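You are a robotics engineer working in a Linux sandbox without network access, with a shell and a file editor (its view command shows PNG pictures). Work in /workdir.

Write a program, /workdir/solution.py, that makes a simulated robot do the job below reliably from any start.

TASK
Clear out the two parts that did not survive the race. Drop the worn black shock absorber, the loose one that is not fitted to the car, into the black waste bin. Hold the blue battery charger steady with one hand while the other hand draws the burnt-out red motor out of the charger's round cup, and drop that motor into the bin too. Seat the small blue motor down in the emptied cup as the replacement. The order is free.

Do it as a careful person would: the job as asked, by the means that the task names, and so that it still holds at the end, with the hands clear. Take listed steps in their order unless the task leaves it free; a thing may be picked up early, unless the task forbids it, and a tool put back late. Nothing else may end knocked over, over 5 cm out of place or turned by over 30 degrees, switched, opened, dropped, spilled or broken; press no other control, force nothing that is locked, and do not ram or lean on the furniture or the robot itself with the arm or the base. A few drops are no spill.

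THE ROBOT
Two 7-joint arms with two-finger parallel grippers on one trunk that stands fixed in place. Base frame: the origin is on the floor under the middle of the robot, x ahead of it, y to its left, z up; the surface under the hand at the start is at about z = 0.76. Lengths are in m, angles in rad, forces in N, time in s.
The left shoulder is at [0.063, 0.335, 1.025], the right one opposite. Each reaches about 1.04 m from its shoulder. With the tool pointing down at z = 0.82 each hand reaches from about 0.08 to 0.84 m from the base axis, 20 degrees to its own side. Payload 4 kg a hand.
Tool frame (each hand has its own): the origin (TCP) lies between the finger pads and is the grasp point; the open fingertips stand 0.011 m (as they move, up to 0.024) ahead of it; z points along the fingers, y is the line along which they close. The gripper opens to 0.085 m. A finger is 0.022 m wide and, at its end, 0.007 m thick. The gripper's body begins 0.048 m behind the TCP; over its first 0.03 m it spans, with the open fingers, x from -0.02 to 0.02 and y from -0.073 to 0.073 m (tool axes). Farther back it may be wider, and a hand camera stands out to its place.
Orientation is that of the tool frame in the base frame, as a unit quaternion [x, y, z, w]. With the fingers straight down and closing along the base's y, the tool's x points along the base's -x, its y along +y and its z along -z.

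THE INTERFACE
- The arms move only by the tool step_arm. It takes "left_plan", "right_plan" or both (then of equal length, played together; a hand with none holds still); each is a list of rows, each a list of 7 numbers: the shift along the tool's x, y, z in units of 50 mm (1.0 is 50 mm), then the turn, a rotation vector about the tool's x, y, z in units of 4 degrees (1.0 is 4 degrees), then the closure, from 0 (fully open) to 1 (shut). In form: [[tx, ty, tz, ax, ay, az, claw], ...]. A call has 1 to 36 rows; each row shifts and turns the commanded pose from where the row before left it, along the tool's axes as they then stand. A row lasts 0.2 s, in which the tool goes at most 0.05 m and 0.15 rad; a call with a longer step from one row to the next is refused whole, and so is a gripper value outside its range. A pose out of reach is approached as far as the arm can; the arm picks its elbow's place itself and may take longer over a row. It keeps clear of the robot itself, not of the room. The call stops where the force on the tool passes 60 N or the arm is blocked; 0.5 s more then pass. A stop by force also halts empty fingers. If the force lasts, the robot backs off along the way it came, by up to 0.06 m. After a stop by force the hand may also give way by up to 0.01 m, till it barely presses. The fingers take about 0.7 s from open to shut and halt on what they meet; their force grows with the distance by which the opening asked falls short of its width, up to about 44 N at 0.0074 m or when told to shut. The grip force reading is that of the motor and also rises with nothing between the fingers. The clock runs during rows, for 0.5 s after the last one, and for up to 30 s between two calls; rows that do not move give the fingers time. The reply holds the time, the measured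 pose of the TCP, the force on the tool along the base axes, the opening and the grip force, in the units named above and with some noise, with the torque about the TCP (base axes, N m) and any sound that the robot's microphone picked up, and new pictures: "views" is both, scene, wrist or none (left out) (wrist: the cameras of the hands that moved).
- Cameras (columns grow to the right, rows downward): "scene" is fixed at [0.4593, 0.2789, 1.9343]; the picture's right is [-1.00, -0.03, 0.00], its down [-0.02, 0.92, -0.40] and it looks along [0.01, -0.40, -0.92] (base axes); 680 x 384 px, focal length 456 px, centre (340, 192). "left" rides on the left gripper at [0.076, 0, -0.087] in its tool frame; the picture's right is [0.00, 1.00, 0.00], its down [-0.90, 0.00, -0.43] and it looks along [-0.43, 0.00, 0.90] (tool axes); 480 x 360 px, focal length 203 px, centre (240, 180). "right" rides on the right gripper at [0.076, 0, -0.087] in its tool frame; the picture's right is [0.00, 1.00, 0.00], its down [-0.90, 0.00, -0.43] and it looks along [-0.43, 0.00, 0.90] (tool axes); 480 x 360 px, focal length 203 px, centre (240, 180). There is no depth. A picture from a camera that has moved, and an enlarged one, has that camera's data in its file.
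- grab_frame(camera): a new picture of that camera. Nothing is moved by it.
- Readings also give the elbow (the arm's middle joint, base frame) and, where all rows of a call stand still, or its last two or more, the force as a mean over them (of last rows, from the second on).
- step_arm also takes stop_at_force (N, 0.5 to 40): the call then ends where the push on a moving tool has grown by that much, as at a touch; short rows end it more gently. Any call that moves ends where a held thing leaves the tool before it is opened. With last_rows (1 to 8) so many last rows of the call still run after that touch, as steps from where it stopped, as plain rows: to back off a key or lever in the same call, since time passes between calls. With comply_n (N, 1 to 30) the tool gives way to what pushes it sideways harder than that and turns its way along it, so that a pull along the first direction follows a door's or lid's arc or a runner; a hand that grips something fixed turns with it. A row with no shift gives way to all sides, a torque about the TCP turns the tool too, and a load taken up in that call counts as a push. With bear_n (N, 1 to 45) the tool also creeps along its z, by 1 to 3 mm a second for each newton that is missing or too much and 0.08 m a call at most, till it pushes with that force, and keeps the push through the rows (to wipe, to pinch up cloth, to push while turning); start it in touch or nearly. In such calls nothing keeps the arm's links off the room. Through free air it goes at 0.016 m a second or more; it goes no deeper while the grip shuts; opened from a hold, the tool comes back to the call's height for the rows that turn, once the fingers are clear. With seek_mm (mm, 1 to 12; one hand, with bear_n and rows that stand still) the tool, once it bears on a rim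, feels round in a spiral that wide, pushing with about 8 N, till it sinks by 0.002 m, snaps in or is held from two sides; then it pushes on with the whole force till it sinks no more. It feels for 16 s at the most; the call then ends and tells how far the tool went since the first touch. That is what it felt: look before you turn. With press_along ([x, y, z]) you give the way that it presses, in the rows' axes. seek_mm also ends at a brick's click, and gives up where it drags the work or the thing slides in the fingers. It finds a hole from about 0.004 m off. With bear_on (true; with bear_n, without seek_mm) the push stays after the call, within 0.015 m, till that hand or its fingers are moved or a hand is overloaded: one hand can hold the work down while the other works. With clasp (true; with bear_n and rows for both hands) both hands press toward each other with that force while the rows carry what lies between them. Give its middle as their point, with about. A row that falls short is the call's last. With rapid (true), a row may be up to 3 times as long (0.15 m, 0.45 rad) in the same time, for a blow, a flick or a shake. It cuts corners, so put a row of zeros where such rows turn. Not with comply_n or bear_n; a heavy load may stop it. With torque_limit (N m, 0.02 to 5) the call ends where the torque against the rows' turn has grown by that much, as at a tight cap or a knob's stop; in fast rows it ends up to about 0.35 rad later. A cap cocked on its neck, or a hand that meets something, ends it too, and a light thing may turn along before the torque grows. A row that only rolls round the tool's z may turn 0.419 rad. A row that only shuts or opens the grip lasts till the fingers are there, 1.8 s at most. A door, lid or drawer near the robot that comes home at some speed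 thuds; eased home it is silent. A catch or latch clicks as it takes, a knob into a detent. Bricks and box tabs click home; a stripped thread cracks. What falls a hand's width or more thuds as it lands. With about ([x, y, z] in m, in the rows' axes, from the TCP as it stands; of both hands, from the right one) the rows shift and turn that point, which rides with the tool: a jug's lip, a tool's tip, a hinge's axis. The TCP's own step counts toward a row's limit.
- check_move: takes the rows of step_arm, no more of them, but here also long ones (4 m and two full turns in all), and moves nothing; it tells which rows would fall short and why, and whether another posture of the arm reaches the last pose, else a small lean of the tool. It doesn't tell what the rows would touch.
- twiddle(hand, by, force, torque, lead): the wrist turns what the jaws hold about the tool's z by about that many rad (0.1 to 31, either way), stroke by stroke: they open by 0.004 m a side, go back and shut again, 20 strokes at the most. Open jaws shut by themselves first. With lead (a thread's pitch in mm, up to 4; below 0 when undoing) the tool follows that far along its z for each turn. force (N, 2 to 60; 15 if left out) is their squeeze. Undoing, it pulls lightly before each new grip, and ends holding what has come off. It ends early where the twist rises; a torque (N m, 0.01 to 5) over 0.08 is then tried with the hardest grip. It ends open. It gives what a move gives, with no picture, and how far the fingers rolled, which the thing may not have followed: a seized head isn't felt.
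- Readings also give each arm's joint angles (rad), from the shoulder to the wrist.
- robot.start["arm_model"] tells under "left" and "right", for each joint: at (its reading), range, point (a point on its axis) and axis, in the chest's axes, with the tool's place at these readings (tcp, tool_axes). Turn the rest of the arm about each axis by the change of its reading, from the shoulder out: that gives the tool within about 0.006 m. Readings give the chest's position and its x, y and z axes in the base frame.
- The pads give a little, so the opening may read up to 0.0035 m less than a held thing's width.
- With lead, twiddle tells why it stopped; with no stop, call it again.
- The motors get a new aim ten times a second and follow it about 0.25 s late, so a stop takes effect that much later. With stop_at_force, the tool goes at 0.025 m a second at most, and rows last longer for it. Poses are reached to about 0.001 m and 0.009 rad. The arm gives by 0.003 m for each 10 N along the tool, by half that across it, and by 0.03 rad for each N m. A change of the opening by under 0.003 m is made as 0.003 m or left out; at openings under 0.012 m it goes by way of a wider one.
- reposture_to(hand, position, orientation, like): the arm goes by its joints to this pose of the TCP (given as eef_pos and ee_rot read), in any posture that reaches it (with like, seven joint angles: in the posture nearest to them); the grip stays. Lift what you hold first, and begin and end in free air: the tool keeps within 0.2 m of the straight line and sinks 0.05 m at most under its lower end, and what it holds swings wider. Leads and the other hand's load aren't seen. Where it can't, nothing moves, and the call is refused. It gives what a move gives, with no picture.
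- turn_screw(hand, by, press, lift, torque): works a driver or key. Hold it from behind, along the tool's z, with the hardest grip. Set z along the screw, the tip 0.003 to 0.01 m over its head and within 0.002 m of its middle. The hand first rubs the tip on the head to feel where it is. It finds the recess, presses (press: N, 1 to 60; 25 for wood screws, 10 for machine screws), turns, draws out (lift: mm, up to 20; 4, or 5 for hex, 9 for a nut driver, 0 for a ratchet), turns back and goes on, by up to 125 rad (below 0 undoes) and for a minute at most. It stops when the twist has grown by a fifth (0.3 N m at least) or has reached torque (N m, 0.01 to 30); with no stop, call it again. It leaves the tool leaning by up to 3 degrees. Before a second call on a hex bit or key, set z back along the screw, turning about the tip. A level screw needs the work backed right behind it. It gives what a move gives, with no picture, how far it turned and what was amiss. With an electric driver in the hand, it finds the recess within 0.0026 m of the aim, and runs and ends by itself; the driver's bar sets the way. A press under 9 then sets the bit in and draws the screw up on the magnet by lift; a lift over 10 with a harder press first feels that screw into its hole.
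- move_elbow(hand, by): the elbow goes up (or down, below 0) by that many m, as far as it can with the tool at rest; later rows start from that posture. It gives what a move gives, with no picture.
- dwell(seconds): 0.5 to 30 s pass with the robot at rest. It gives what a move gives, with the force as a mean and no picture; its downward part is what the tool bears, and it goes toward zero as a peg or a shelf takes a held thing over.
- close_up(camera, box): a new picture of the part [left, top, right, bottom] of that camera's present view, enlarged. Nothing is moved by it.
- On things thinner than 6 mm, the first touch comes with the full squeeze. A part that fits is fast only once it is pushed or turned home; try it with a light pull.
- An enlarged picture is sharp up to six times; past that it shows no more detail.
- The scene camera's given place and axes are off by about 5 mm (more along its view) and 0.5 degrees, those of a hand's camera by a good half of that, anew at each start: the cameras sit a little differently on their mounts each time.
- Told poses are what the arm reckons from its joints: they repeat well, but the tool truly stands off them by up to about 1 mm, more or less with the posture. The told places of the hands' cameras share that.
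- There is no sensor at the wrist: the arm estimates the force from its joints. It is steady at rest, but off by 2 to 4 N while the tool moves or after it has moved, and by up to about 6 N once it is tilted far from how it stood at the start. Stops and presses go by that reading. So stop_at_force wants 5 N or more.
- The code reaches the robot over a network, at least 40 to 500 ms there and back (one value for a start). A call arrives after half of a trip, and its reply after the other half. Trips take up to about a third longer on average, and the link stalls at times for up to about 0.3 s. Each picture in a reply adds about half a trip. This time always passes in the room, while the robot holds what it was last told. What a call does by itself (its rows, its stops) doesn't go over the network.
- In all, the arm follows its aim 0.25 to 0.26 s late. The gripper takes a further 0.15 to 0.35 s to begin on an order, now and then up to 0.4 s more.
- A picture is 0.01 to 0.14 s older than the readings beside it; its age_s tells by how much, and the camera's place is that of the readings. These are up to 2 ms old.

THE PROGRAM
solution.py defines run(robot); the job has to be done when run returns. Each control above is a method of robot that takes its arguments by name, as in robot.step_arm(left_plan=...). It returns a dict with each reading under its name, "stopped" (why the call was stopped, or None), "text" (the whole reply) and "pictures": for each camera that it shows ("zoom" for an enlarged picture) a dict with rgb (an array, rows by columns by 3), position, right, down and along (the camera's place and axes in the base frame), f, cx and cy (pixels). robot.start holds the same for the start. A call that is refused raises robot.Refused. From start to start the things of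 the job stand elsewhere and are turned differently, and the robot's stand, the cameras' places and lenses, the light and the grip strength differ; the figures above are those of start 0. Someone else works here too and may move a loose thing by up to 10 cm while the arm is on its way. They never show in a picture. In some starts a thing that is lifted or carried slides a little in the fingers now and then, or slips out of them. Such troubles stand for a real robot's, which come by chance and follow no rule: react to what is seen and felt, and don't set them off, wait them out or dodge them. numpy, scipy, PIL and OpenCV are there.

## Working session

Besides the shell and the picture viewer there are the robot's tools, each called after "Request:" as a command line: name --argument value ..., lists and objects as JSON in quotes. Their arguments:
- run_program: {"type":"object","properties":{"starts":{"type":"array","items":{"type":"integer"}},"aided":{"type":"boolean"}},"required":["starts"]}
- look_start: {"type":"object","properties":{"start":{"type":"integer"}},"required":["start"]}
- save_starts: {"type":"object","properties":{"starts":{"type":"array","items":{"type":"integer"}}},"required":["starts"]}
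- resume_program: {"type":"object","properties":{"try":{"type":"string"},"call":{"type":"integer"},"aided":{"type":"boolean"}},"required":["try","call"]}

Start 0 reads:
t: 0.0
left_eef_pos: [0.3367, 0.168, 1.2207]
left_ee_rot: [0.0, 1.0, 0.0, 0.0]
left_force: [0.0, 0.0, 0.0]
left_ft_torque: [0.0, 0.0, 0.0]
left_width: 0.0851
left_finger_force: 0.2
left_joint angles: [0.548, 0.042, 0.024, 1.253, -0.002, 1.847, 2.616]
left_elbow: [0.0779, 0.325, 1.445]
right_eef_pos: [0.3628, -0.0989, 1.2211]
right_ee_rot: [-0.001, 1.0, 0.0, 0.0]
right_force: [0.0, 0.0, 0.0]
right_ft_torque: [0.0, 0.0, 0.0]
right_width: 0.0851
right_finger_force: 0.1
right_joint angles: [0.564, 0.195, -0.117, 1.075, 0.024, 1.869, 2.471]
right_elbow: [0.1322, -0.2911, 1.4381]
chest position: [-0.0, 0.0, 1.0249]
chest axes: [[1.0, -0.0002, 0.0], [0.0002, 1.0, 0.0], [0.0, 0.0, 1.0]]
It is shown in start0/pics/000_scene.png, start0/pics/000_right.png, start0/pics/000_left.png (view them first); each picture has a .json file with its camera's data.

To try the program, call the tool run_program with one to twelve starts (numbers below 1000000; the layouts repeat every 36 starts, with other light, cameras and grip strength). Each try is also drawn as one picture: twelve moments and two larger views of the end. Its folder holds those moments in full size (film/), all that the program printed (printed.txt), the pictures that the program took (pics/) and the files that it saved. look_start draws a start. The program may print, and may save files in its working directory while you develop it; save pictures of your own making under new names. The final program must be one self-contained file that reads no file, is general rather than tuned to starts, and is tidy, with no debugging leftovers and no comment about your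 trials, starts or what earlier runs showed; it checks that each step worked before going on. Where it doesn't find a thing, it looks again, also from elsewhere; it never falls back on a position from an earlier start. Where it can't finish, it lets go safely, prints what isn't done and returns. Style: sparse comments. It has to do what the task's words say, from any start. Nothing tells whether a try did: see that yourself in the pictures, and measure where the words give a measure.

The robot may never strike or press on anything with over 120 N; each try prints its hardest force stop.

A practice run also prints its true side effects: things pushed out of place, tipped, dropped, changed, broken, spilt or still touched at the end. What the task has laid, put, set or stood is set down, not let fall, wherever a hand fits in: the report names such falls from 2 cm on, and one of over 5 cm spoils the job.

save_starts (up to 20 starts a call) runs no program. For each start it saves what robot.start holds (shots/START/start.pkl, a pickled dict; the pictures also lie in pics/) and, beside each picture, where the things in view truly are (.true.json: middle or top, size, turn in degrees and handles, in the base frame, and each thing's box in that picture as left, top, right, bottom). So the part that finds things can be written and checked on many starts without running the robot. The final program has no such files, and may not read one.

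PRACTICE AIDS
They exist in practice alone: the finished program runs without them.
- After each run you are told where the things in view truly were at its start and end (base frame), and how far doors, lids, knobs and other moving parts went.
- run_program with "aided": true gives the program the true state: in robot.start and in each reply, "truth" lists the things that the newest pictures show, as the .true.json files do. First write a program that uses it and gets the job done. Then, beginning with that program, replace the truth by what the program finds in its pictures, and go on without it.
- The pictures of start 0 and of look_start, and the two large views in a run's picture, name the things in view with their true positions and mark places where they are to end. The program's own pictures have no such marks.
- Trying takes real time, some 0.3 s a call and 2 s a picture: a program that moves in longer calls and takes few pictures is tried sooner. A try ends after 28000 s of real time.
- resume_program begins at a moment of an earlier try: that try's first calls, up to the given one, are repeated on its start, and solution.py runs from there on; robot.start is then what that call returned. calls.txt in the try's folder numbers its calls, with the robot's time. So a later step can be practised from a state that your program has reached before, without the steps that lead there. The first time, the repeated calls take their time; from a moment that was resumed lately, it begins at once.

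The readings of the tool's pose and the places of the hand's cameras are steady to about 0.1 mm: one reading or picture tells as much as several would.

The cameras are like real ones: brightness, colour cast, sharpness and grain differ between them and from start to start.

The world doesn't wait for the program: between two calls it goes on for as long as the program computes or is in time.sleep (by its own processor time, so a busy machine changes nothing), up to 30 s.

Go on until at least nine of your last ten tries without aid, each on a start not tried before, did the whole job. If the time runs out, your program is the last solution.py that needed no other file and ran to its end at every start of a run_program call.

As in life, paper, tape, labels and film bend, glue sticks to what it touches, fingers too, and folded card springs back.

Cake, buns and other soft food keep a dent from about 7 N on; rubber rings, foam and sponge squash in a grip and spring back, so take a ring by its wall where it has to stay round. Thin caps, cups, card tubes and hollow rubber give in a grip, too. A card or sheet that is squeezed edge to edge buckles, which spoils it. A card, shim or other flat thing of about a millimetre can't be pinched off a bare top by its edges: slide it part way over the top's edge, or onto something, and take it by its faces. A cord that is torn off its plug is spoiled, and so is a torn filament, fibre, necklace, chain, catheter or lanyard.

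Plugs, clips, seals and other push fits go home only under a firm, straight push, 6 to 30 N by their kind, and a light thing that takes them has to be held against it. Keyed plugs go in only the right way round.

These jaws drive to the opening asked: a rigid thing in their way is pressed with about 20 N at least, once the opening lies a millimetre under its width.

```bash
cd /workdir && ls -laR . | head -50 && cat start0/pics/*.json && nproc && free -g && python3 -c "import cv2, scipy, numpy; print(cv2.__version__, scipy.__version__, numpy.__version__)"; python3 --version; pip list 2>/dev/null
```

```text
.:
total 16
drwxr-xr-x  4 agent agent 4096 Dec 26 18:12 .
drwxr-xr-x 22 root  root  4096 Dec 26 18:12 ..
drwxr-xr-x  2 agent agent 4096 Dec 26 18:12 pics
drwxr-xr-x  3 agent agent 4096 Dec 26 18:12 start0

./pics:
total 8
drwxr-xr-x 2 agent agent 4096 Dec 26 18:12 .
drwxr-xr-x 4 agent agent 4096 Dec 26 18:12 ..

./start0:
total 12
drwxr-xr-x 3 agent agent 4096 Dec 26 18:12 .
drwxr-xr-x 4 agent agent 4096 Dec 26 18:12 ..
drwxr-xr-x 2 agent agent 4096 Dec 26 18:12 pics

./start0/pics:
total 884
drwxr-xr-x 2 agent agent   4096 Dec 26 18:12 .
drwxr-xr-x 3 agent agent   4096 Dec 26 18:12 ..
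-rw-r--r-- 1 agent agent    189 Jan  1  1970 000_left.json
-rw-r--r-- 1 agent agent 271659 Jan  1  1970 000_left.png
-rw-r--r-- 1 agent agent    196 Jan  1  1970 000_right.json
-rw-r--r-- 1 agent agent 213464 Jan  1  1970 000_right.png
-rw-r--r-- 1 agent agent    199 Jan  1  1970 000_scene.json
-rw-r--r-- 1 agent agent 390955 Jan  1  1970 000_scene.png
{"position": [0.2606, 0.1677, 1.308], "right": [0.0, 1.0, -0.0001], "down": [0.9022, 0.0, 0.4313], "along": [0.4313, -0.0001, -0.9022], "f": 202.8, "cx": 240.0, "cy": 180.0, "age_s": 0.027}{"position": [0.2863, -0.0994, 1.308], "right": [-0.0003, 1.0, 0.0008], "down": [0.9016, -0.0001, 0.4326], "along": [0.4326, 0.0008, -0.9016], "f": 202.8, "cx": 240.0, "cy": 180.0, "age_s": 0.054}{"position": [0.4593, 0.2789, 1.9343], "right": [-0.9997, -0.0263, 0.0], "down": [-0.0241, 0.9182, -0.3953], "along": [0.0104, -0.3952, -0.9185], "f": 456.5, "cx": 340.0, "cy": 192.0, "age_s": 0.052}2
               total        used        free      shared  buff/cache   available
Mem:               3           0           3           0           0           3
Swap:              0           0           0
4.12.0 1.16.1 2.3.5
Python 3.13.15
```

View /workdir/start0/pics/000_scene.png

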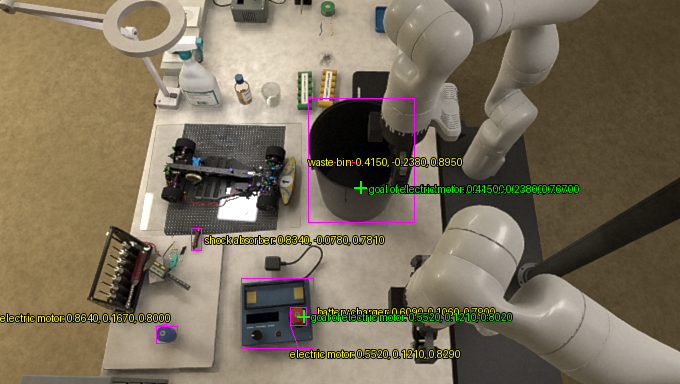

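View /workdir/start0/pics/000_right.png

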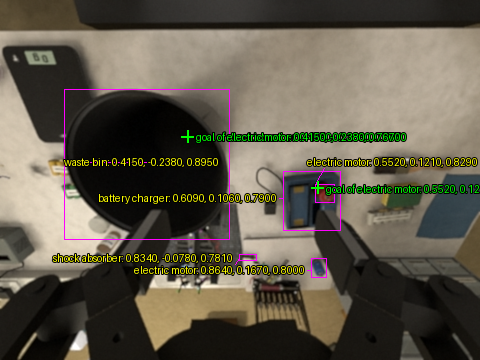

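View /workdir/start0/pics/000_left.png

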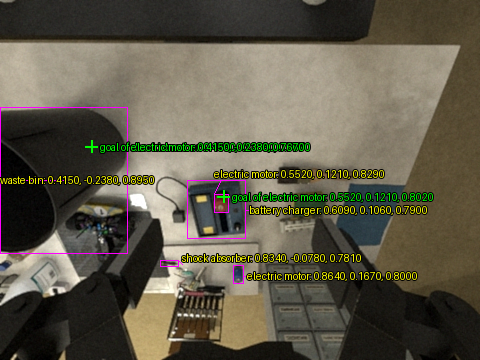

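Request:
save_starts --starts '[0,1,2,3,4,5,6,7,8,9,10,11,12,13,14,15,16,17,18,19]'

```text
shots/0: start.pkl, pics/000_scene.true.json, pics/000_right.true.json, pics/000_left.true.json
shots/1: start.pkl, pics/000_scene.true.json, pics/000_right.true.json, pics/000_left.true.json
shots/2: start.pkl, pics/000_scene.true.json, pics/000_right.true.json, pics/000_left.true.json
shots/3: start.pkl, pics/000_scene.true.json, pics/000_right.true.json, pics/000_left.true.json
shots/4: start.pkl, pics/000_scene.true.json, pics/000_right.true.json, pics/000_left.true.json
shots/5: start.pkl, pics/000_scene.true.json, pics/000_right.true.json, pics/000_left.true.json
shots/6: start.pkl, pics/000_scene.true.json, pics/000_right.true.json, pics/000_left.true.json
shots/7: start.pkl, pics/000_scene.true.json, pics/000_right.true.json, pics/000_left.true.json
shots/8: start.pkl, pics/000_scene.true.json, pics/000_right.true.json, pics/000_left.true.json
shots/9: start.pkl, pics/000_scene.true.json, pics/000_right.true.json, pics/000_left.true.json
shots/10: start.pkl, pics/000_scene.true.json, pics/000_right.true.json, pics/000_left.true.json
shots/11: start.pkl, pics/000_scene.true.json, pics/000_right.true.json, pics/000_left.true.json
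shots/12: start.pkl, pics/000_scene.true.json, pics/000_right.true.json, pics/000_left.true.json
shots/13: start.pkl, pics/000_scene.true.json, pics/000_right.true.json, pics/000_left.true.json
shots/14: start.pkl, pics/000_scene.true.json, pics/000_right.true.json, pics/000_left.true.json
shots/15: start.pkl, pics/000_scene.true.json, pics/000_right.true.json, pics/000_left.true.json
shots/16: start.pkl, pics/000_scene.true.json, pics/000_right.true.json, pics/000_left.true.json
shots/17: start.pkl, pics/000_scene.true.json, pics/000_right.true.json, pics/000_left.true.json
shots/18: start.pkl, pics/000_scene.true.json, pics/000_right.true.json, pics/000_left.true.json
shots/19: start.pkl, pics/000_scene.true.json, pics/000_right.true.json, pics/000_left.true.json
```

Request:
save_starts --starts '[20,21,22,23,24,25,26,27,28,29,30,31,32,33,34,35,36,37,38,39]'

```text
shots/20: start.pkl, pics/000_scene.true.json, pics/000_right.true.json, pics/000_left.true.json
shots/21: start.pkl, pics/000_scene.true.json, pics/000_right.true.json, pics/000_left.true.json
shots/22: start.pkl, pics/000_scene.true.json, pics/000_right.true.json, pics/000_left.true.json
shots/23: start.pkl, pics/000_scene.true.json, pics/000_right.true.json, pics/000_left.true.json
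shots/24: start.pkl, pics/000_scene.true.json, pics/000_right.true.json, pics/000_left.true.json
shots/25: start.pkl, pics/000_scene.true.json, pics/000_right.true.json, pics/000_left.true.json
shots/26: start.pkl, pics/000_scene.true.json, pics/000_right.true.json, pics/000_left.true.json
shots/27: start.pkl, pics/000_scene.true.json, pics/000_right.true.json, pics/000_left.true.json
shots/28: start.pkl, pics/000_scene.true.json, pics/000_right.true.json, pics/000_left.true.json
shots/29: start.pkl, pics/000_scene.true.json, pics/000_right.true.json, pics/000_left.true.json
shots/30: start.pkl, pics/000_scene.true.json, pics/000_right.true.json, pics/000_left.true.json
shots/31: start.pkl, pics/000_scene.true.json, pics/000_right.true.json, pics/000_left.true.json
shots/32: start.pkl, pics/000_scene.true.json, pics/000_right.true.json, pics/000_left.true.json
shots/33: start.pkl, pics/000_scene.true.json, pics/000_right.true.json, pics/000_left.true.json
shots/34: start.pkl, pics/000_scene.true.json, pics/000_right.true.json, pics/000_left.true.json
shots/35: start.pkl, pics/000_scene.true.json, pics/000_right.true.json, pics/000_left.true.json
shots/36: start.pkl, pics/000_scene.true.json, pics/000_right.true.json, pics/000_left.true.json
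shots/37: start.pkl, pics/000_scene.true.json, pics/000_right.true.json, pics/000_left.true.json
shots/38: start.pkl, pics/000_scene.true.json, pics/000_right.true.json, pics/000_left.true.json
shots/39: start.pkl, pics/000_scene.true.json, pics/000_right.true.json, pics/000_left.true.json
```

```bash
cd /workdir && ls -R shots/0 && cat shots/0/pics/000_scene.true.json && echo && python3 -c "
import pickle
d=pickle.load(open('shots/0/start.pkl','rb'))
for k,v in d.items():
    if k=='pictures':
        for c,p in v.items(): print(c,{a:(b.shape if a=='rgb' else b) for a,b in p.items()})
    else: print(k,repr(v))
"
```

```text
shots/0:
pics
start.pkl

shots/0/pics:
000_left.json
000_left.png
000_left.true.json
000_right.json
000_right.png
000_right.true.json
000_scene.json
000_scene.png
000_scene.true.json
{"time_s": 0.0, "things": [{"name": "shock absorber", "centre": [0.834, -0.078, 0.781], "size": [0.061, 0.022, 0.016], "yaw": -90.0, "tilt": 0, "foot_top_z": [0.773, 0.789], "box": [191, 228, 201, 250]}, {"name": "waste bin", "centre": [0.415, -0.238, 0.895], "size": [0.24, 0.24, 0.27], "yaw": -76.0, "tilt": 0, "foot_top_z": [0.76, 1.03], "box": [308, 98, 414, 222]}, {"name": "battery charger", "centre": [0.609, 0.106, 0.79], "size": [0.17, 0.15, 0.06], "yaw": -174.0, "tilt": 0, "foot_top_z": [0.76, 0.82], "box": [241, 278, 313, 348]}, {"name": "electric motor", "centre": [0.552, 0.121, 0.829], "size": [0.036, 0.036, 0.054], "yaw": -174.0, "tilt": 0, "foot_top_z": [0.802, 0.856], "box": [290, 307, 306, 325]}, {"name": "electric motor", "centre": [0.864, 0.167, 0.8], "size": [0.036, 0.036, 0.054], "yaw": -70.0, "tilt": 0, "foot_top_z": [0.773, 0.827], "box": [156, 326, 177, 343]}, {"name": "charger motor cup", "top": [0.552, 0.121, 0.802], "size": [0.04, 0.04], "yaw":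 -174.0}]}
stopped None
text 't: 0.0\nleft_eef_pos: [0.3367, 0.168, 1.2207]\nleft_ee_rot: [0.0, 1.0, 0.0, 0.0]\nleft_force: [0.0, 0.0, 0.0]\nleft_ft_torque: [0.0, 0.0, 0.0]\nleft_width: 0.0851\nleft_finger_force: 0.2\nleft_joint angles: [0.548, 0.042, 0.024, 1.253, -0.002, 1.847, 2.616]\nleft_elbow: [0.0779, 0.325, 1.445]\nright_eef_pos: [0.3628, -0.0989, 1.2211]\nright_ee_rot: [-0.001, 1.0, 0.0, 0.0]\nright_force: [0.0, 0.0, 0.0]\nright_ft_torque: [0.0, 0.0, 0.0]\nright_width: 0.0851\nright_finger_force: 0.1\nright_joint angles: [0.564, 0.195, -0.117, 1.075, 0.024, 1.869, 2.471]\nright_elbow: [0.1322, -0.2911, 1.4381]\nchest position: [-0.0, 0.0, 1.0249]\nchest axes: [[1.0, -0.0002, 0.0], [0.0002, 1.0, 0.0], [0.0, 0.0, 1.0]]'
t 0.0
left_eef_pos [0.3367, 0.168, 1.2207]
left_ee_rot [0.0, 1.0, 0.0, 0.0]
left_force [0.0, 0.0, 0.0]
left_ft_torque [0.0, 0.0, 0.0]
left_width 0.0851
left_finger_force 0.2
left_joint angles [0.548, 0.042, 0.024, 1.253, -0.002, 1.847, 2.616]
left_elbow [0.0779, 0.325, 1.445]
right_eef_pos [0.3628, -0.0989, 1.2211]
right_ee_rot [-0.001, 1.0, 0.0, 0.0]
right_force [0.0, 0.0, 0.0]
right_ft_torque [0.0, 0.0, 0.0]
right_width 0.0851
right_finger_force 0.1
right_joint angles [0.564, 0.195, -0.117, 1.075, 0.024, 1.869, 2.471]
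right_elbow [0.1322, -0.2911, 1.4381]
chest position [-0.0, 0.0, 1.0249]
chest axes [[1.0, -0.0002, 0.0], [0.0002, 1.0, 0.0], [0.0, 0.0, 1.0]]
scene {'position': array([0.4593, 0.2789, 1.9343]), 'right': array([-0.9997, -0.0263,  0.    ]), 'down': array([-0.0241,  0.9182, -0.3953]), 'along': array([ 0.0104, -0.3952, -0.9185]), 'f': 456.5, 'cx': 340.0, 'cy': 192.0, 'age_s': 0.052, 'rgb': (384, 680, 3)}
right {'position': array([ 0.2863, -0.0994,  1.308 ]), 'right': array([-3.e-04,  1.e+00,  8.e-04]), 'down': array([ 9.016e-01, -1.000e-04,  4.326e-01]), 'along': array([ 4.326e-01,  8.000e-04, -9.016e-01]), 'f': 202.8, 'cx': 240.0, 'cy': 180.0, 'age_s': 0.054, 'rgb': (360, 480, 3)}
left {'position': array([0.2606, 0.1677, 1.308 ]), 'right': array([ 0.e+00,  1.e+00, -1.e-04]), 'down': array([0.9022, 0.    , 0.4313]), 'along': array([ 4.313e-01, -1.000e-04, -9.022e-01]), 'f': 202.8, 'cx': 240.0, 'cy': 180.0, 'age_s': 0.027, 'rgb': (360, 480, 3)}
arm_model {'left': {'at': [0.54891, 0.04259, 0.02513, 1.25384, -0.0014, 1.84586, 2.6166], 'range': [[-3.05433, 3.05433], [-2.19911, 2.19911], [-3.05433, 3.05433], [0.03491, 2.53073], [-3.05433, 3.05433], [-2.04204, 2.04204], [-3.05433, 3.05433]], 'point': [[0.06, 0.33, -0.1284], [0.0628, 0.3346, 0.0], [0.0738, 0.3353, 0.2102], [0.0782, 0.3251, 0.4204], [0.2488, 0.2192, 0.4768], [0.337, 0.168, 0.5055], [0.3367, 0.1679, 0.3381]], 'axis': [[0.0, 0.0, -1.0], [0.5217, 0.8531, 0.0], [0.0364, -0.0222, 0.9991], [0.5001, 0.8659, 0.0011], [0.8334, -0.4817, 0.2709], [0.5005, 0.8658, -0.0003], [-0.0008, 0.0001, -1.0]], 'slides': [False, False, False, False, False, False, False], 'tcp': [0.3366, 0.1679, 0.196], 'tool_axes': [[-1.0, -0.0008, 0.0008], [-0.0008, 1.0, 0.0001], [-0.0008, 0.0001, -1.0]]}, 'right': {'at': [0.56409, 0.19635, -0.11624, 1.07582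, 0.02356, 1.8696, 2.47174], 'range': [[-3.05433, 3.05433], [-2.19911, 2.19911], [-3.05433, 3.05433], [0.03491, 2.53073], [-3.05433, 3.05433], [-2.04204, 2.04204], [-3.05433, 3.05433]], 'point': [[0.06, -0.33, -0.1284], [0.0629, -0.3345, 0.0], [0.101, -0.318, 0.2063], [0.1316, -0.2911, 0.4128], [0.2836, -0.1623, 0.4745], [0.3627, -0.0992, 0.5058], [0.3627, -0.099, 0.3384]], 'axis': [[0.0, 0.0, 1.0], [-0.5346, 0.8451, 0.0], [-0.1648, -0.1043, -0.9808], [-0.6272, 0.7786, 0.0226], [-0.7482, -0.5941, -0.2953], [-0.6219, 0.7831, 0.0001], [-0.0007, -0.0007, 1.0]], 'slides': [False, False, False, False, False, False, False], 'tcp': [0.3628, -0.0989, 0.1963], 'tool_axes': [[-1.0, -0.0012, -0.0007], [-0.0012, 1.0, 0.0007], [0.0007, 0.0007, -1.0]]}}
```

```bash
cd /workdir && python3 -c "
import pickle,json,numpy as np
for s in range(40):
    d=pickle.load(open(f'shots/{s}/start.pkl','rb'))
    t=json.load(open(f'shots/{s}/pics/000_scene.true.json'))
    print(s, 'L',d['left_eef_pos'],'R',d['right_eef_pos'],'cam',d['pictures']['scene']['position'],d['pictures']['scene']['f'],d['pictures']['left']['f'], d['chest position'])
    for th in t['things']:
        print('    ',th['name'][:14].ljust(14),th.get('centre',th.get('top')),th['size'],th['yaw'],th.get('tilt'))
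"
```

```text
0 L [0.3367, 0.168, 1.2207] R [0.3628, -0.0989, 1.2211] cam [0.4593 0.2789 1.9343] 456.5 202.8 [-0.0, 0.0, 1.0249]
     shock absorber [0.834, -0.078, 0.781] [0.061, 0.022, 0.016] -90.0 0
     waste bin      [0.415, -0.238, 0.895] [0.24, 0.24, 0.27] -76.0 0
     battery charge [0.609, 0.106, 0.79] [0.17, 0.15, 0.06] -174.0 0
     electric motor [0.552, 0.121, 0.829] [0.036, 0.036, 0.054] -174.0 0
     electric motor [0.864, 0.167, 0.8] [0.036, 0.036, 0.054] -70.0 0
     charger motor  [0.552, 0.121, 0.802] [0.04, 0.04] -174.0 None
1 L [0.3444, 0.1514, 1.2211] R [0.3555, -0.1228, 1.2207] cam [0.7394 0.2324 1.9248] 351.3 202.8 [0.0, -0.0001, 1.0248]
     shock absorber [0.834, -0.078, 0.781] [0.061, 0.022, 0.016] -90.0 0
     waste bin      [0.324, -0.133, 0.895] [0.24, 0.24, 0.27] 13.0 0
     battery charge [0.605, 0.164, 0.79] [0.17, 0.15, 0.06] 3.0 0
     electric motor [0.661, 0.145, 0.829] [0.036, 0.036, 0.054] 3.0 0
     electric motor [0.796, 0.13, 0.8] [0.036, 0.036, 0.054] 3.0 0
     charger motor  [0.661, 0.145, 0.802] [0.04, 0.04] 3.0 None
2 L [0.3452, 0.15, 1.2209] R [0.3512, -0.1338, 1.2212] cam [-0.0731  0.6227  2.0518] 527.5 202.8 [-0.0, -0.0001, 1.0249]
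     shock absorber [0.834, -0.028, 0.781] [0.061, 0.022, 0.016] -90.0 0
     waste bin      [0.317, -0.235, 0.895] [0.24, 0.24, 0.27] -164.0 0
     battery charge [0.464, 0.124, 0.79] [0.17, 0.15, 0.06] -157.0 0
     electric motor [0.405, 0.123, 0.829] [0.036, 0.036, 0.054] -157.0 0
     electric motor [0.877, 0.17, 0.8] [0.036, 0.036, 0.054] -43.0 0
     charger motor  [0.405, 0.123, 0.802] [0.04, 0.04] -157.0 NoneTraceback (most recent call last):
  File "<string>", line 8, in <module>
    print('    ',th['name'][:14].ljust(14),th.get('centre',th.get('top')),th['size'],th['yaw'],th.get('tilt'))
                                                                          ~~^^^^^^^^
KeyError: 'size'
```

```bash
cd /workdir && mkdir -p v && python3 -c "
import pickle,json,numpy as np,cv2
for g in range(6):
    ims=[]
    for s in range(g*6,g*6+6):
        d=pickle.load(open(f'shots/{s}/start.pkl','rb'))
        im=d['pictures']['scene']['rgb'][:,:,::-1].copy()
        cv2.putText(im,str(s),(5,20),0,0.7,(0,255,255),2)
        ims.append(im)
    cv2.imwrite(f'v/scenes{g}.png',np.vstack([np.hstack(ims[i:i+2]) for i in (0,2,4)]))
"
```

```text
(no output)
```

```bash
cd /workdir && python3 -c "
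import pickle,json,numpy as np
for s in range(40):
    d=pickle.load(open(f'shots/{s}/start.pkl','rb'))
    T={}
    for c in ('scene','left','right'):
        t=json.load(open(f'shots/{s}/pics/000_{c}.true.json'))
        for th in t['things']:
            if 'size' not in th:
                if s<5: print('   ??',c,th)
                continue
            T[(th['name'],tuple(th.get('centre',th.get('top'))))]=th
    print(s,'cam',d['pictures']['scene']['position'].round(2),d['pictures']['scene']['f'], ' | '.join(f\"{k[0][:3]} {k[1]} {th['yaw']:.0f}\" for k,th in T.items() if 'cup' not in k[0]), set(tuple(th['size']) for th in T.values()) if s in (0,7,22) else '')
"
```

```text
0 cam [0.46 0.28 1.93] 456.5 sho (0.834, -0.078, 0.781) -90 | was (0.415, -0.238, 0.895) -76 | bat (0.609, 0.106, 0.79) -174 | ele (0.552, 0.121, 0.829) -174 | ele (0.864, 0.167, 0.8) -70 {(0.04, 0.04), (0.24, 0.24, 0.27), (0.17, 0.15, 0.06), (0.061, 0.022, 0.016), (0.036, 0.036, 0.054)}
1 cam [0.74 0.23 1.92] 351.3 sho (0.834, -0.078, 0.781) -90 | was (0.324, -0.133, 0.895) 13 | bat (0.605, 0.164, 0.79) 3 | ele (0.661, 0.145, 0.829) 3 | ele (0.796, 0.13, 0.8) 3 
   ?? scene {'name': 'charger start key', 'centre': [0.438, 0.173, 0.802], 'handles': [[0.438, 0.173, 0.803]], 'moves': 'slides', 'axis': [0.0, 0.0, -1.0], 'now': -0.0, 'shut_open': [0.0, 0.002], 'box': [302, 287, 309, 294]}
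   ?? scene {'name': 'charger mode dial', 'centre': [0.484, 0.191, 0.81], 'handles': [[0.484, 0.191, 0.812]], 'moves': 'turns', 'axis': [0.0, 0.0, -1.0], 'pivot': [0.484, 0.191, 0.802], 'now': 0.0, 'shut_open': [0.0, 120.0], 'box': [283, 279, 292, 289]}
   ?? left {'name': 'charger start key', 'centre': [0.438, 0.173, 0.802], 'handles': [[0.438, 0.173, 0.803]], 'moves': 'slides', 'axis': [0.0, 0.0, -1.0], 'now': -0.0, 'shut_open': [0.0, 0.002], 'box': [245, 152, 252, 158]}
   ?? left {'name': 'charger mode dial', 'centre': [0.484, 0.191, 0.81], 'handles': [[0.484, 0.191, 0.812]], 'moves': 'turns', 'axis': [0.0, 0.0, -1.0], 'pivot': [0.484, 0.191, 0.802], 'now': 0.0, 'shut_open': [0.0, 120.0], 'box': [251, 168, 260, 177]}
   ?? right {'name': 'charger start key', 'centre': [0.438, 0.173, 0.802], 'handles': [[0.438, 0.173, 0.803]], 'moves': 'slides', 'axis': [0.0, 0.0, -1.0], 'now': -0.0, 'shut_open': [0.0, 0.002], 'box': [356, 149, 364, 156]}
   ?? right {'name': 'charger mode dial', 'centre': [0.484, 0.191, 0.81], 'handles': [[0.484, 0.191, 0.812]], 'moves': 'turns', 'axis': [0.0, 0.0, -1.0], 'pivot': [0.484, 0.191, 0.802], 'now': 0.0, 'shut_open': [0.0, 120.0], 'box': [358, 165, 370, 175]}
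2 cam [-0.07  0.62  2.05] 527.5 sho (0.834, -0.028, 0.781) -90 | was (0.317, -0.235, 0.895) -164 | bat (0.464, 0.124, 0.79) -157 | ele (0.405, 0.123, 0.829) -157 | ele (0.877, 0.17, 0.8) -43 
3 cam [-0.39  1.06  2.06] 527.5 sho (0.834, -0.178, 0.781) -90 | was (0.277, -0.16, 0.895) 97 | bat (0.579, 0.053, 0.79) -103 | ele (0.545, 0.004, 0.829) -103 | ele (0.811, 0.057, 0.8) -14 
4 cam [ 0.65 -0.05  2.08] 311.0 sho (0.884, -0.078, 0.781) -90 | was (0.354, -0.206, 0.895) 104 | bat (0.685, 0.027, 0.79) 9 | ele (0.743, 0.014, 0.829) 9 | ele (0.99, 0.169, 0.8) -31 
5 cam [ 0.6  -0.43  2.05] 527.5 sho (0.834, -0.178, 0.781) -90 | was (0.324, -0.306, 0.895) 156 | bat (0.601, -0.013, 0.79) 131 | ele (0.582, 0.043, 0.829) 131 | ele (0.961, 0.116, 0.8) 144 
6 cam [ 0.59 -0.09  2.05] 415.6 sho (0.884, -0.128, 0.781) -90 | was (0.437, -0.133, 0.895) 53 | bat (0.708, 0.027, 0.79) 95 | ele (0.725, 0.084, 0.829) 95 | ele (0.865, 0.17, 0.8) -91 
7 cam [ 0.4  -0.01  2.  ] 403.2 sho (0.884, -0.028, 0.781) -90 | was (0.442, -0.132, 0.895) 141 | bat (0.669, 0.129, 0.79) 179 | ele (0.614, 0.151, 0.829) 179 | ele (0.902, 0.224, 0.8) 92 {(0.04, 0.04), (0.24, 0.24, 0.27), (0.17, 0.15, 0.06), (0.061, 0.022, 0.016), (0.036, 0.036, 0.054)}
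8 cam [0.93 0.14 1.99] 336.1 sho (0.516, 0.028, 0.781) 90 | was (0.947, 0.228, 0.895) -104 | bat (0.749, -0.161, 0.79) 135 | ele (0.726, -0.107, 0.829) 135 | ele (0.408, -0.275, 0.8) 28 | hex (0.363, -0.139, 0.849) 86 | hex (0.365, -0.119, 0.849) 86 | hex (0.367, -0.099, 0.849) 86 | hex (0.368, -0.078, 0.849) 86 | hex (0.373, -0.017, 0.849) 86 
9 cam [0.32 0.07 1.98] 527.5 sho (0.884, -0.128, 0.781) -90 | was (0.378, -0.165, 0.895) 120 | bat (0.643, -0.013, 0.79) -180 | ele (0.588, 0.009, 0.829) -180 | ele (0.932, 0.083, 0.8) -95 
10 cam [-0.02  0.54  2.  ] 527.5 sho (0.834, -0.078, 0.781) -90 | was (0.402, -0.286, 0.895) 89 | bat (0.606, 0.071, 0.79) -149 | ele (0.548, 0.061, 0.829) -149 | ele (0.781, -0.026, 0.8) -4 
11 cam [ 0.43 -0.74  1.74] 527.5 sho (0.884, -0.078, 0.781) -90 | was (0.393, -0.214, 0.895) 35 | bat (0.593, 0.116, 0.79) -50 | ele (0.611, 0.06, 0.829) -50 | ele (0.86, 0.194, 0.8) -19 
12 cam [-0.04  0.78  1.35] 467.8 sho (0.834, -0.028, 0.781) -90 | was (0.331, -0.09, 0.895) -64 | bat (0.615, 0.166, 0.79) -79 | ele (0.604, 0.108, 0.829) -79 | ele (0.877, 0.256, 0.8) -117 
13 cam [0.14 0.61 1.61] 480.3 sho (0.834, -0.128, 0.781) -90 | was (0.329, -0.308, 0.895) 93 | bat (0.595, 0.059, 0.79) -124 | ele (0.546, 0.026, 0.829) -124 | ele (0.854, 0.147, 0.8) 147 
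14 cam [-0.27  0.8   1.7 ] 527.5 sho (0.834, -0.128, 0.781) -90 | was (0.318, -0.157, 0.895) -116 | bat (0.475, 0.121, 0.79) -95 | ele (0.448, 0.068, 0.829) -95 | ele (0.815, 0.158, 0.8) 116 
15 cam [ 0.87 -1.01  1.34] 501.5 sho (0.783, -0.101, 0.769) 3 | was (0.408, -0.281, 0.895) 65 | bat (0.508, 0.066, 0.79) -38 | ele (0.537, 0.014, 0.829) -38 | ele (0.919, 0.164, 0.8) -56 
16 cam [-0.02  0.87  1.91] 527.5 sho (0.834, -0.028, 0.781) -90 | was (0.364, 0.039, 0.895) -58 | bat (0.65, 0.18, 0.79) -90 | ele (0.628, 0.125, 0.829) -90 | ele (0.893, 0.214, 0.8) 24 
17 cam [0.8  0.01 2.01] 374.0 sho (0.516, 0.128, 0.781) 90 | was (0.957, 0.159, 0.895) -30 | bat (0.7, -0.08, 0.79) 90 | ele (0.722, -0.025, 0.829) 90 | ele (0.369, -0.178, 0.8) -167 | hex (0.373, 0.083, 0.849) 85 | hex (0.371, 0.062, 0.849) 85 | hex (0.37, 0.042, 0.849) 85 | hex (0.363, -0.039, 0.849) 85 
18 cam [ 0.58 -0.16  2.01] 349.7 sho (0.834, -0.128, 0.781) -90 | was (0.358, -0.274, 0.895) -86 | bat (0.563, 0.13, 0.79) 172 | ele (0.512, 0.159, 0.829) 172 | ele (0.865, 0.134, 0.8) 163 
19 cam [ 0.75 -0.28  1.98] 461.2 sho (0.834, -0.028, 0.781) -90 | was (0.413, -0.165, 0.895) -25 | bat (0.462, 0.202, 0.79) 159 | ele (0.419, 0.242, 0.829) 159 | ele (0.937, 0.249, 0.8) -1 
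20 cam [0.84 0.12 1.98] 341.3 sho (0.834, -0.128, 0.781) -90 | was (0.407, -0.223, 0.895) -116 | bat (0.514, 0.046, 0.79) -180 | ele (0.459, 0.068, 0.829) -180 | ele (0.948, 0.14, 0.8) -78 
21 cam [-0.06  1.4   1.87] 527.5 sho (0.834, 0.022, 0.781) -90 | was (0.359, -0.08, 0.895) -9 | bat (0.635, 0.143, 0.79) -113 | ele (0.593, 0.101, 0.829) -113 | ele (0.859, 0.222, 0.8) 38 
22 cam [-0.06  0.89  1.8 ] 527.5 sho (0.834, -0.078, 0.781) -90 | was (0.399, -0.192, 0.895) -129 | bat (0.408, 0.152, 0.79) -111 | ele (0.368, 0.108, 0.829) -111 | ele (0.959, 0.187, 0.8) 106 {(0.04, 0.04), (0.24, 0.24, 0.27), (0.17, 0.15, 0.06), (0.061, 0.022, 0.016), (0.036, 0.036, 0.054)}
23 cam [0.04 0.61 2.01] 527.5 sho (0.884, -0.128, 0.781) -90 | was (0.369, -0.281, 0.895) 20 | bat (0.6, 0.036, 0.79) -107 | ele (0.563, -0.01, 0.829) -107 | ele (0.857, 0.106, 0.8) 171 
24 cam [0.16 0.91 1.77] 527.5 sho (0.834, -0.078, 0.781) -90 | was (0.34, -0.255, 0.895) 80 | bat (0.45, 0.149, 0.79) -157 | ele (0.391, 0.147, 0.829) -157 | ele (0.789, 0.151, 0.8) -26 | kit (0.32, -0.55, 0.769) -90 
25 cam [ 0.09 -0.68  1.68] 527.5 sho (0.834, -0.078, 0.781) -90 | was (0.3, -0.217, 0.895) -152 | bat (0.603, 0.134, 0.79) -57 | ele (0.615, 0.076, 0.829) -57 | ele (0.778, 0.133, 0.8) -169 
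26 cam [ 0.8  -0.15  2.01] 459.3 sho (0.834, -0.028, 0.781) -90 | was (0.423, -0.206, 0.895) 95 | bat (0.45, 0.201, 0.79) 126 | ele (0.436, 0.258, 0.829) 126 | ele (0.966, 0.23, 0.8) 64 | cha (0.35, 0.131, 0.78) -113 
27 cam [ 0.42 -0.24  2.03] 426.3 sho (0.884, -0.028, 0.781) -90 | was (0.431, -0.204, 0.895) -77 | bat (0.701, 0.114, 0.79) 93 | ele (0.719, 0.17, 0.829) 93 | ele (0.992, 0.262, 0.8) 7 
28 cam [0.72 0.14 2.02] 307.8 sho (0.834, -0.028, 0.781) -90 | was (0.396, -0.2, 0.895) 155 | bat (0.524, 0.212, 0.79) 167 | ele (0.475, 0.245, 0.829) 167 | ele (0.866, 0.258, 0.8) 92 
29 cam [0.91 0.53 2.04] 270.5 sho (0.834, 0.322, 0.781) -90 | was (0.292, 0.123, 0.895) 23 | bat (0.625, 0.47, 0.79) 159 | ele (0.581, 0.51, 0.829) 159 | ele (0.987, 0.623, 0.8) -31 
30 cam [ 0.8  -0.06  1.92] 327.8 sho (0.834, -0.078, 0.781) -90 | was (0.397, -0.27, 0.895) 154 | bat (0.47, 0.085, 0.79) 131 | ele (0.45, 0.141, 0.829) 131 | ele (0.779, 0.108, 0.8) -148 
31 cam [ 0.39 -0.67  1.79] 527.5 sho (0.834, -0.078, 0.781) -90 | was (0.324, -0.195, 0.895) 140 | bat (0.519, 0.089, 0.79) -16 | ele (0.566, 0.053, 0.829) -16 | ele (0.792, 0.198, 0.8) 63 
32 cam [0.08 0.58 1.67] 497.7 sho (0.834, -0.078, 0.781) -90 | was (0.345, -0.193, 0.895) -141 | bat (0.483, 0.11, 0.79) -118 | ele (0.438, 0.072, 0.829) -118 | ele (0.902, 0.189, 0.8) -168 
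33 cam [ 0.37 -0.18  2.  ] 527.5 sho (0.834, -0.028, 0.781) -90 | was (0.314, -0.182, 0.895) 78 | bat (0.532, 0.23, 0.79) -179 | ele (0.477, 0.251, 0.829) -179 | ele (0.775, 0.134, 0.8) -98 
34 cam [ 0.66 -0.16  2.02] 367.6 sho (0.834, -0.078, 0.781) -90 | was (0.356, -0.283, 0.895) 163 | bat (0.554, 0.081, 0.79) 148 | ele (0.519, 0.128, 0.829) 148 | ele (0.874, 0.122, 0.8) -179 
35 cam [ 0.66 -0.03  2.04] 442.7 sho (0.934, -0.078, 0.781) -90 | was (0.466, -0.209, 0.895) -72 | bat (0.665, 0.076, 0.79) 8 | ele (0.723, 0.062, 0.829) 8 | ele (0.998, 0.159, 0.8) -22 
36 cam [0.42 0.02 2.  ] 478.2 sho (0.834, -0.078, 0.781) -90 | was (0.415, -0.238, 0.895) -76 | bat (0.609, 0.106, 0.79) -174 | ele (0.552, 0.121, 0.829) -174 | ele (0.864, 0.167, 0.8) -70 
37 cam [ 0.13 -0.13  2.3 ] 518.6 sho (0.834, -0.078, 0.781) -90 | was (0.324, -0.133, 0.895) 13 | bat (0.605, 0.164, 0.79) 3 | ele (0.661, 0.145, 0.829) 3 | ele (0.796, 0.13, 0.8) 3 
38 cam [0.2  0.75 2.07] 527.5 sho (0.834, -0.028, 0.781) -90 | was (0.317, -0.235, 0.895) -164 | bat (0.464, 0.124, 0.79) -157 | ele (0.405, 0.123, 0.829) -157 | ele (0.877, 0.17, 0.8) -43 
39 cam [0.12 0.59 1.7 ] 490.2 sho (0.834, -0.178, 0.781) -90 | was (0.277, -0.16, 0.895) 97 | bat (0.579, 0.053, 0.79) -103 | ele (0.545, 0.004, 0.829) -103 | ele (0.811, 0.057, 0.8) -14 
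```

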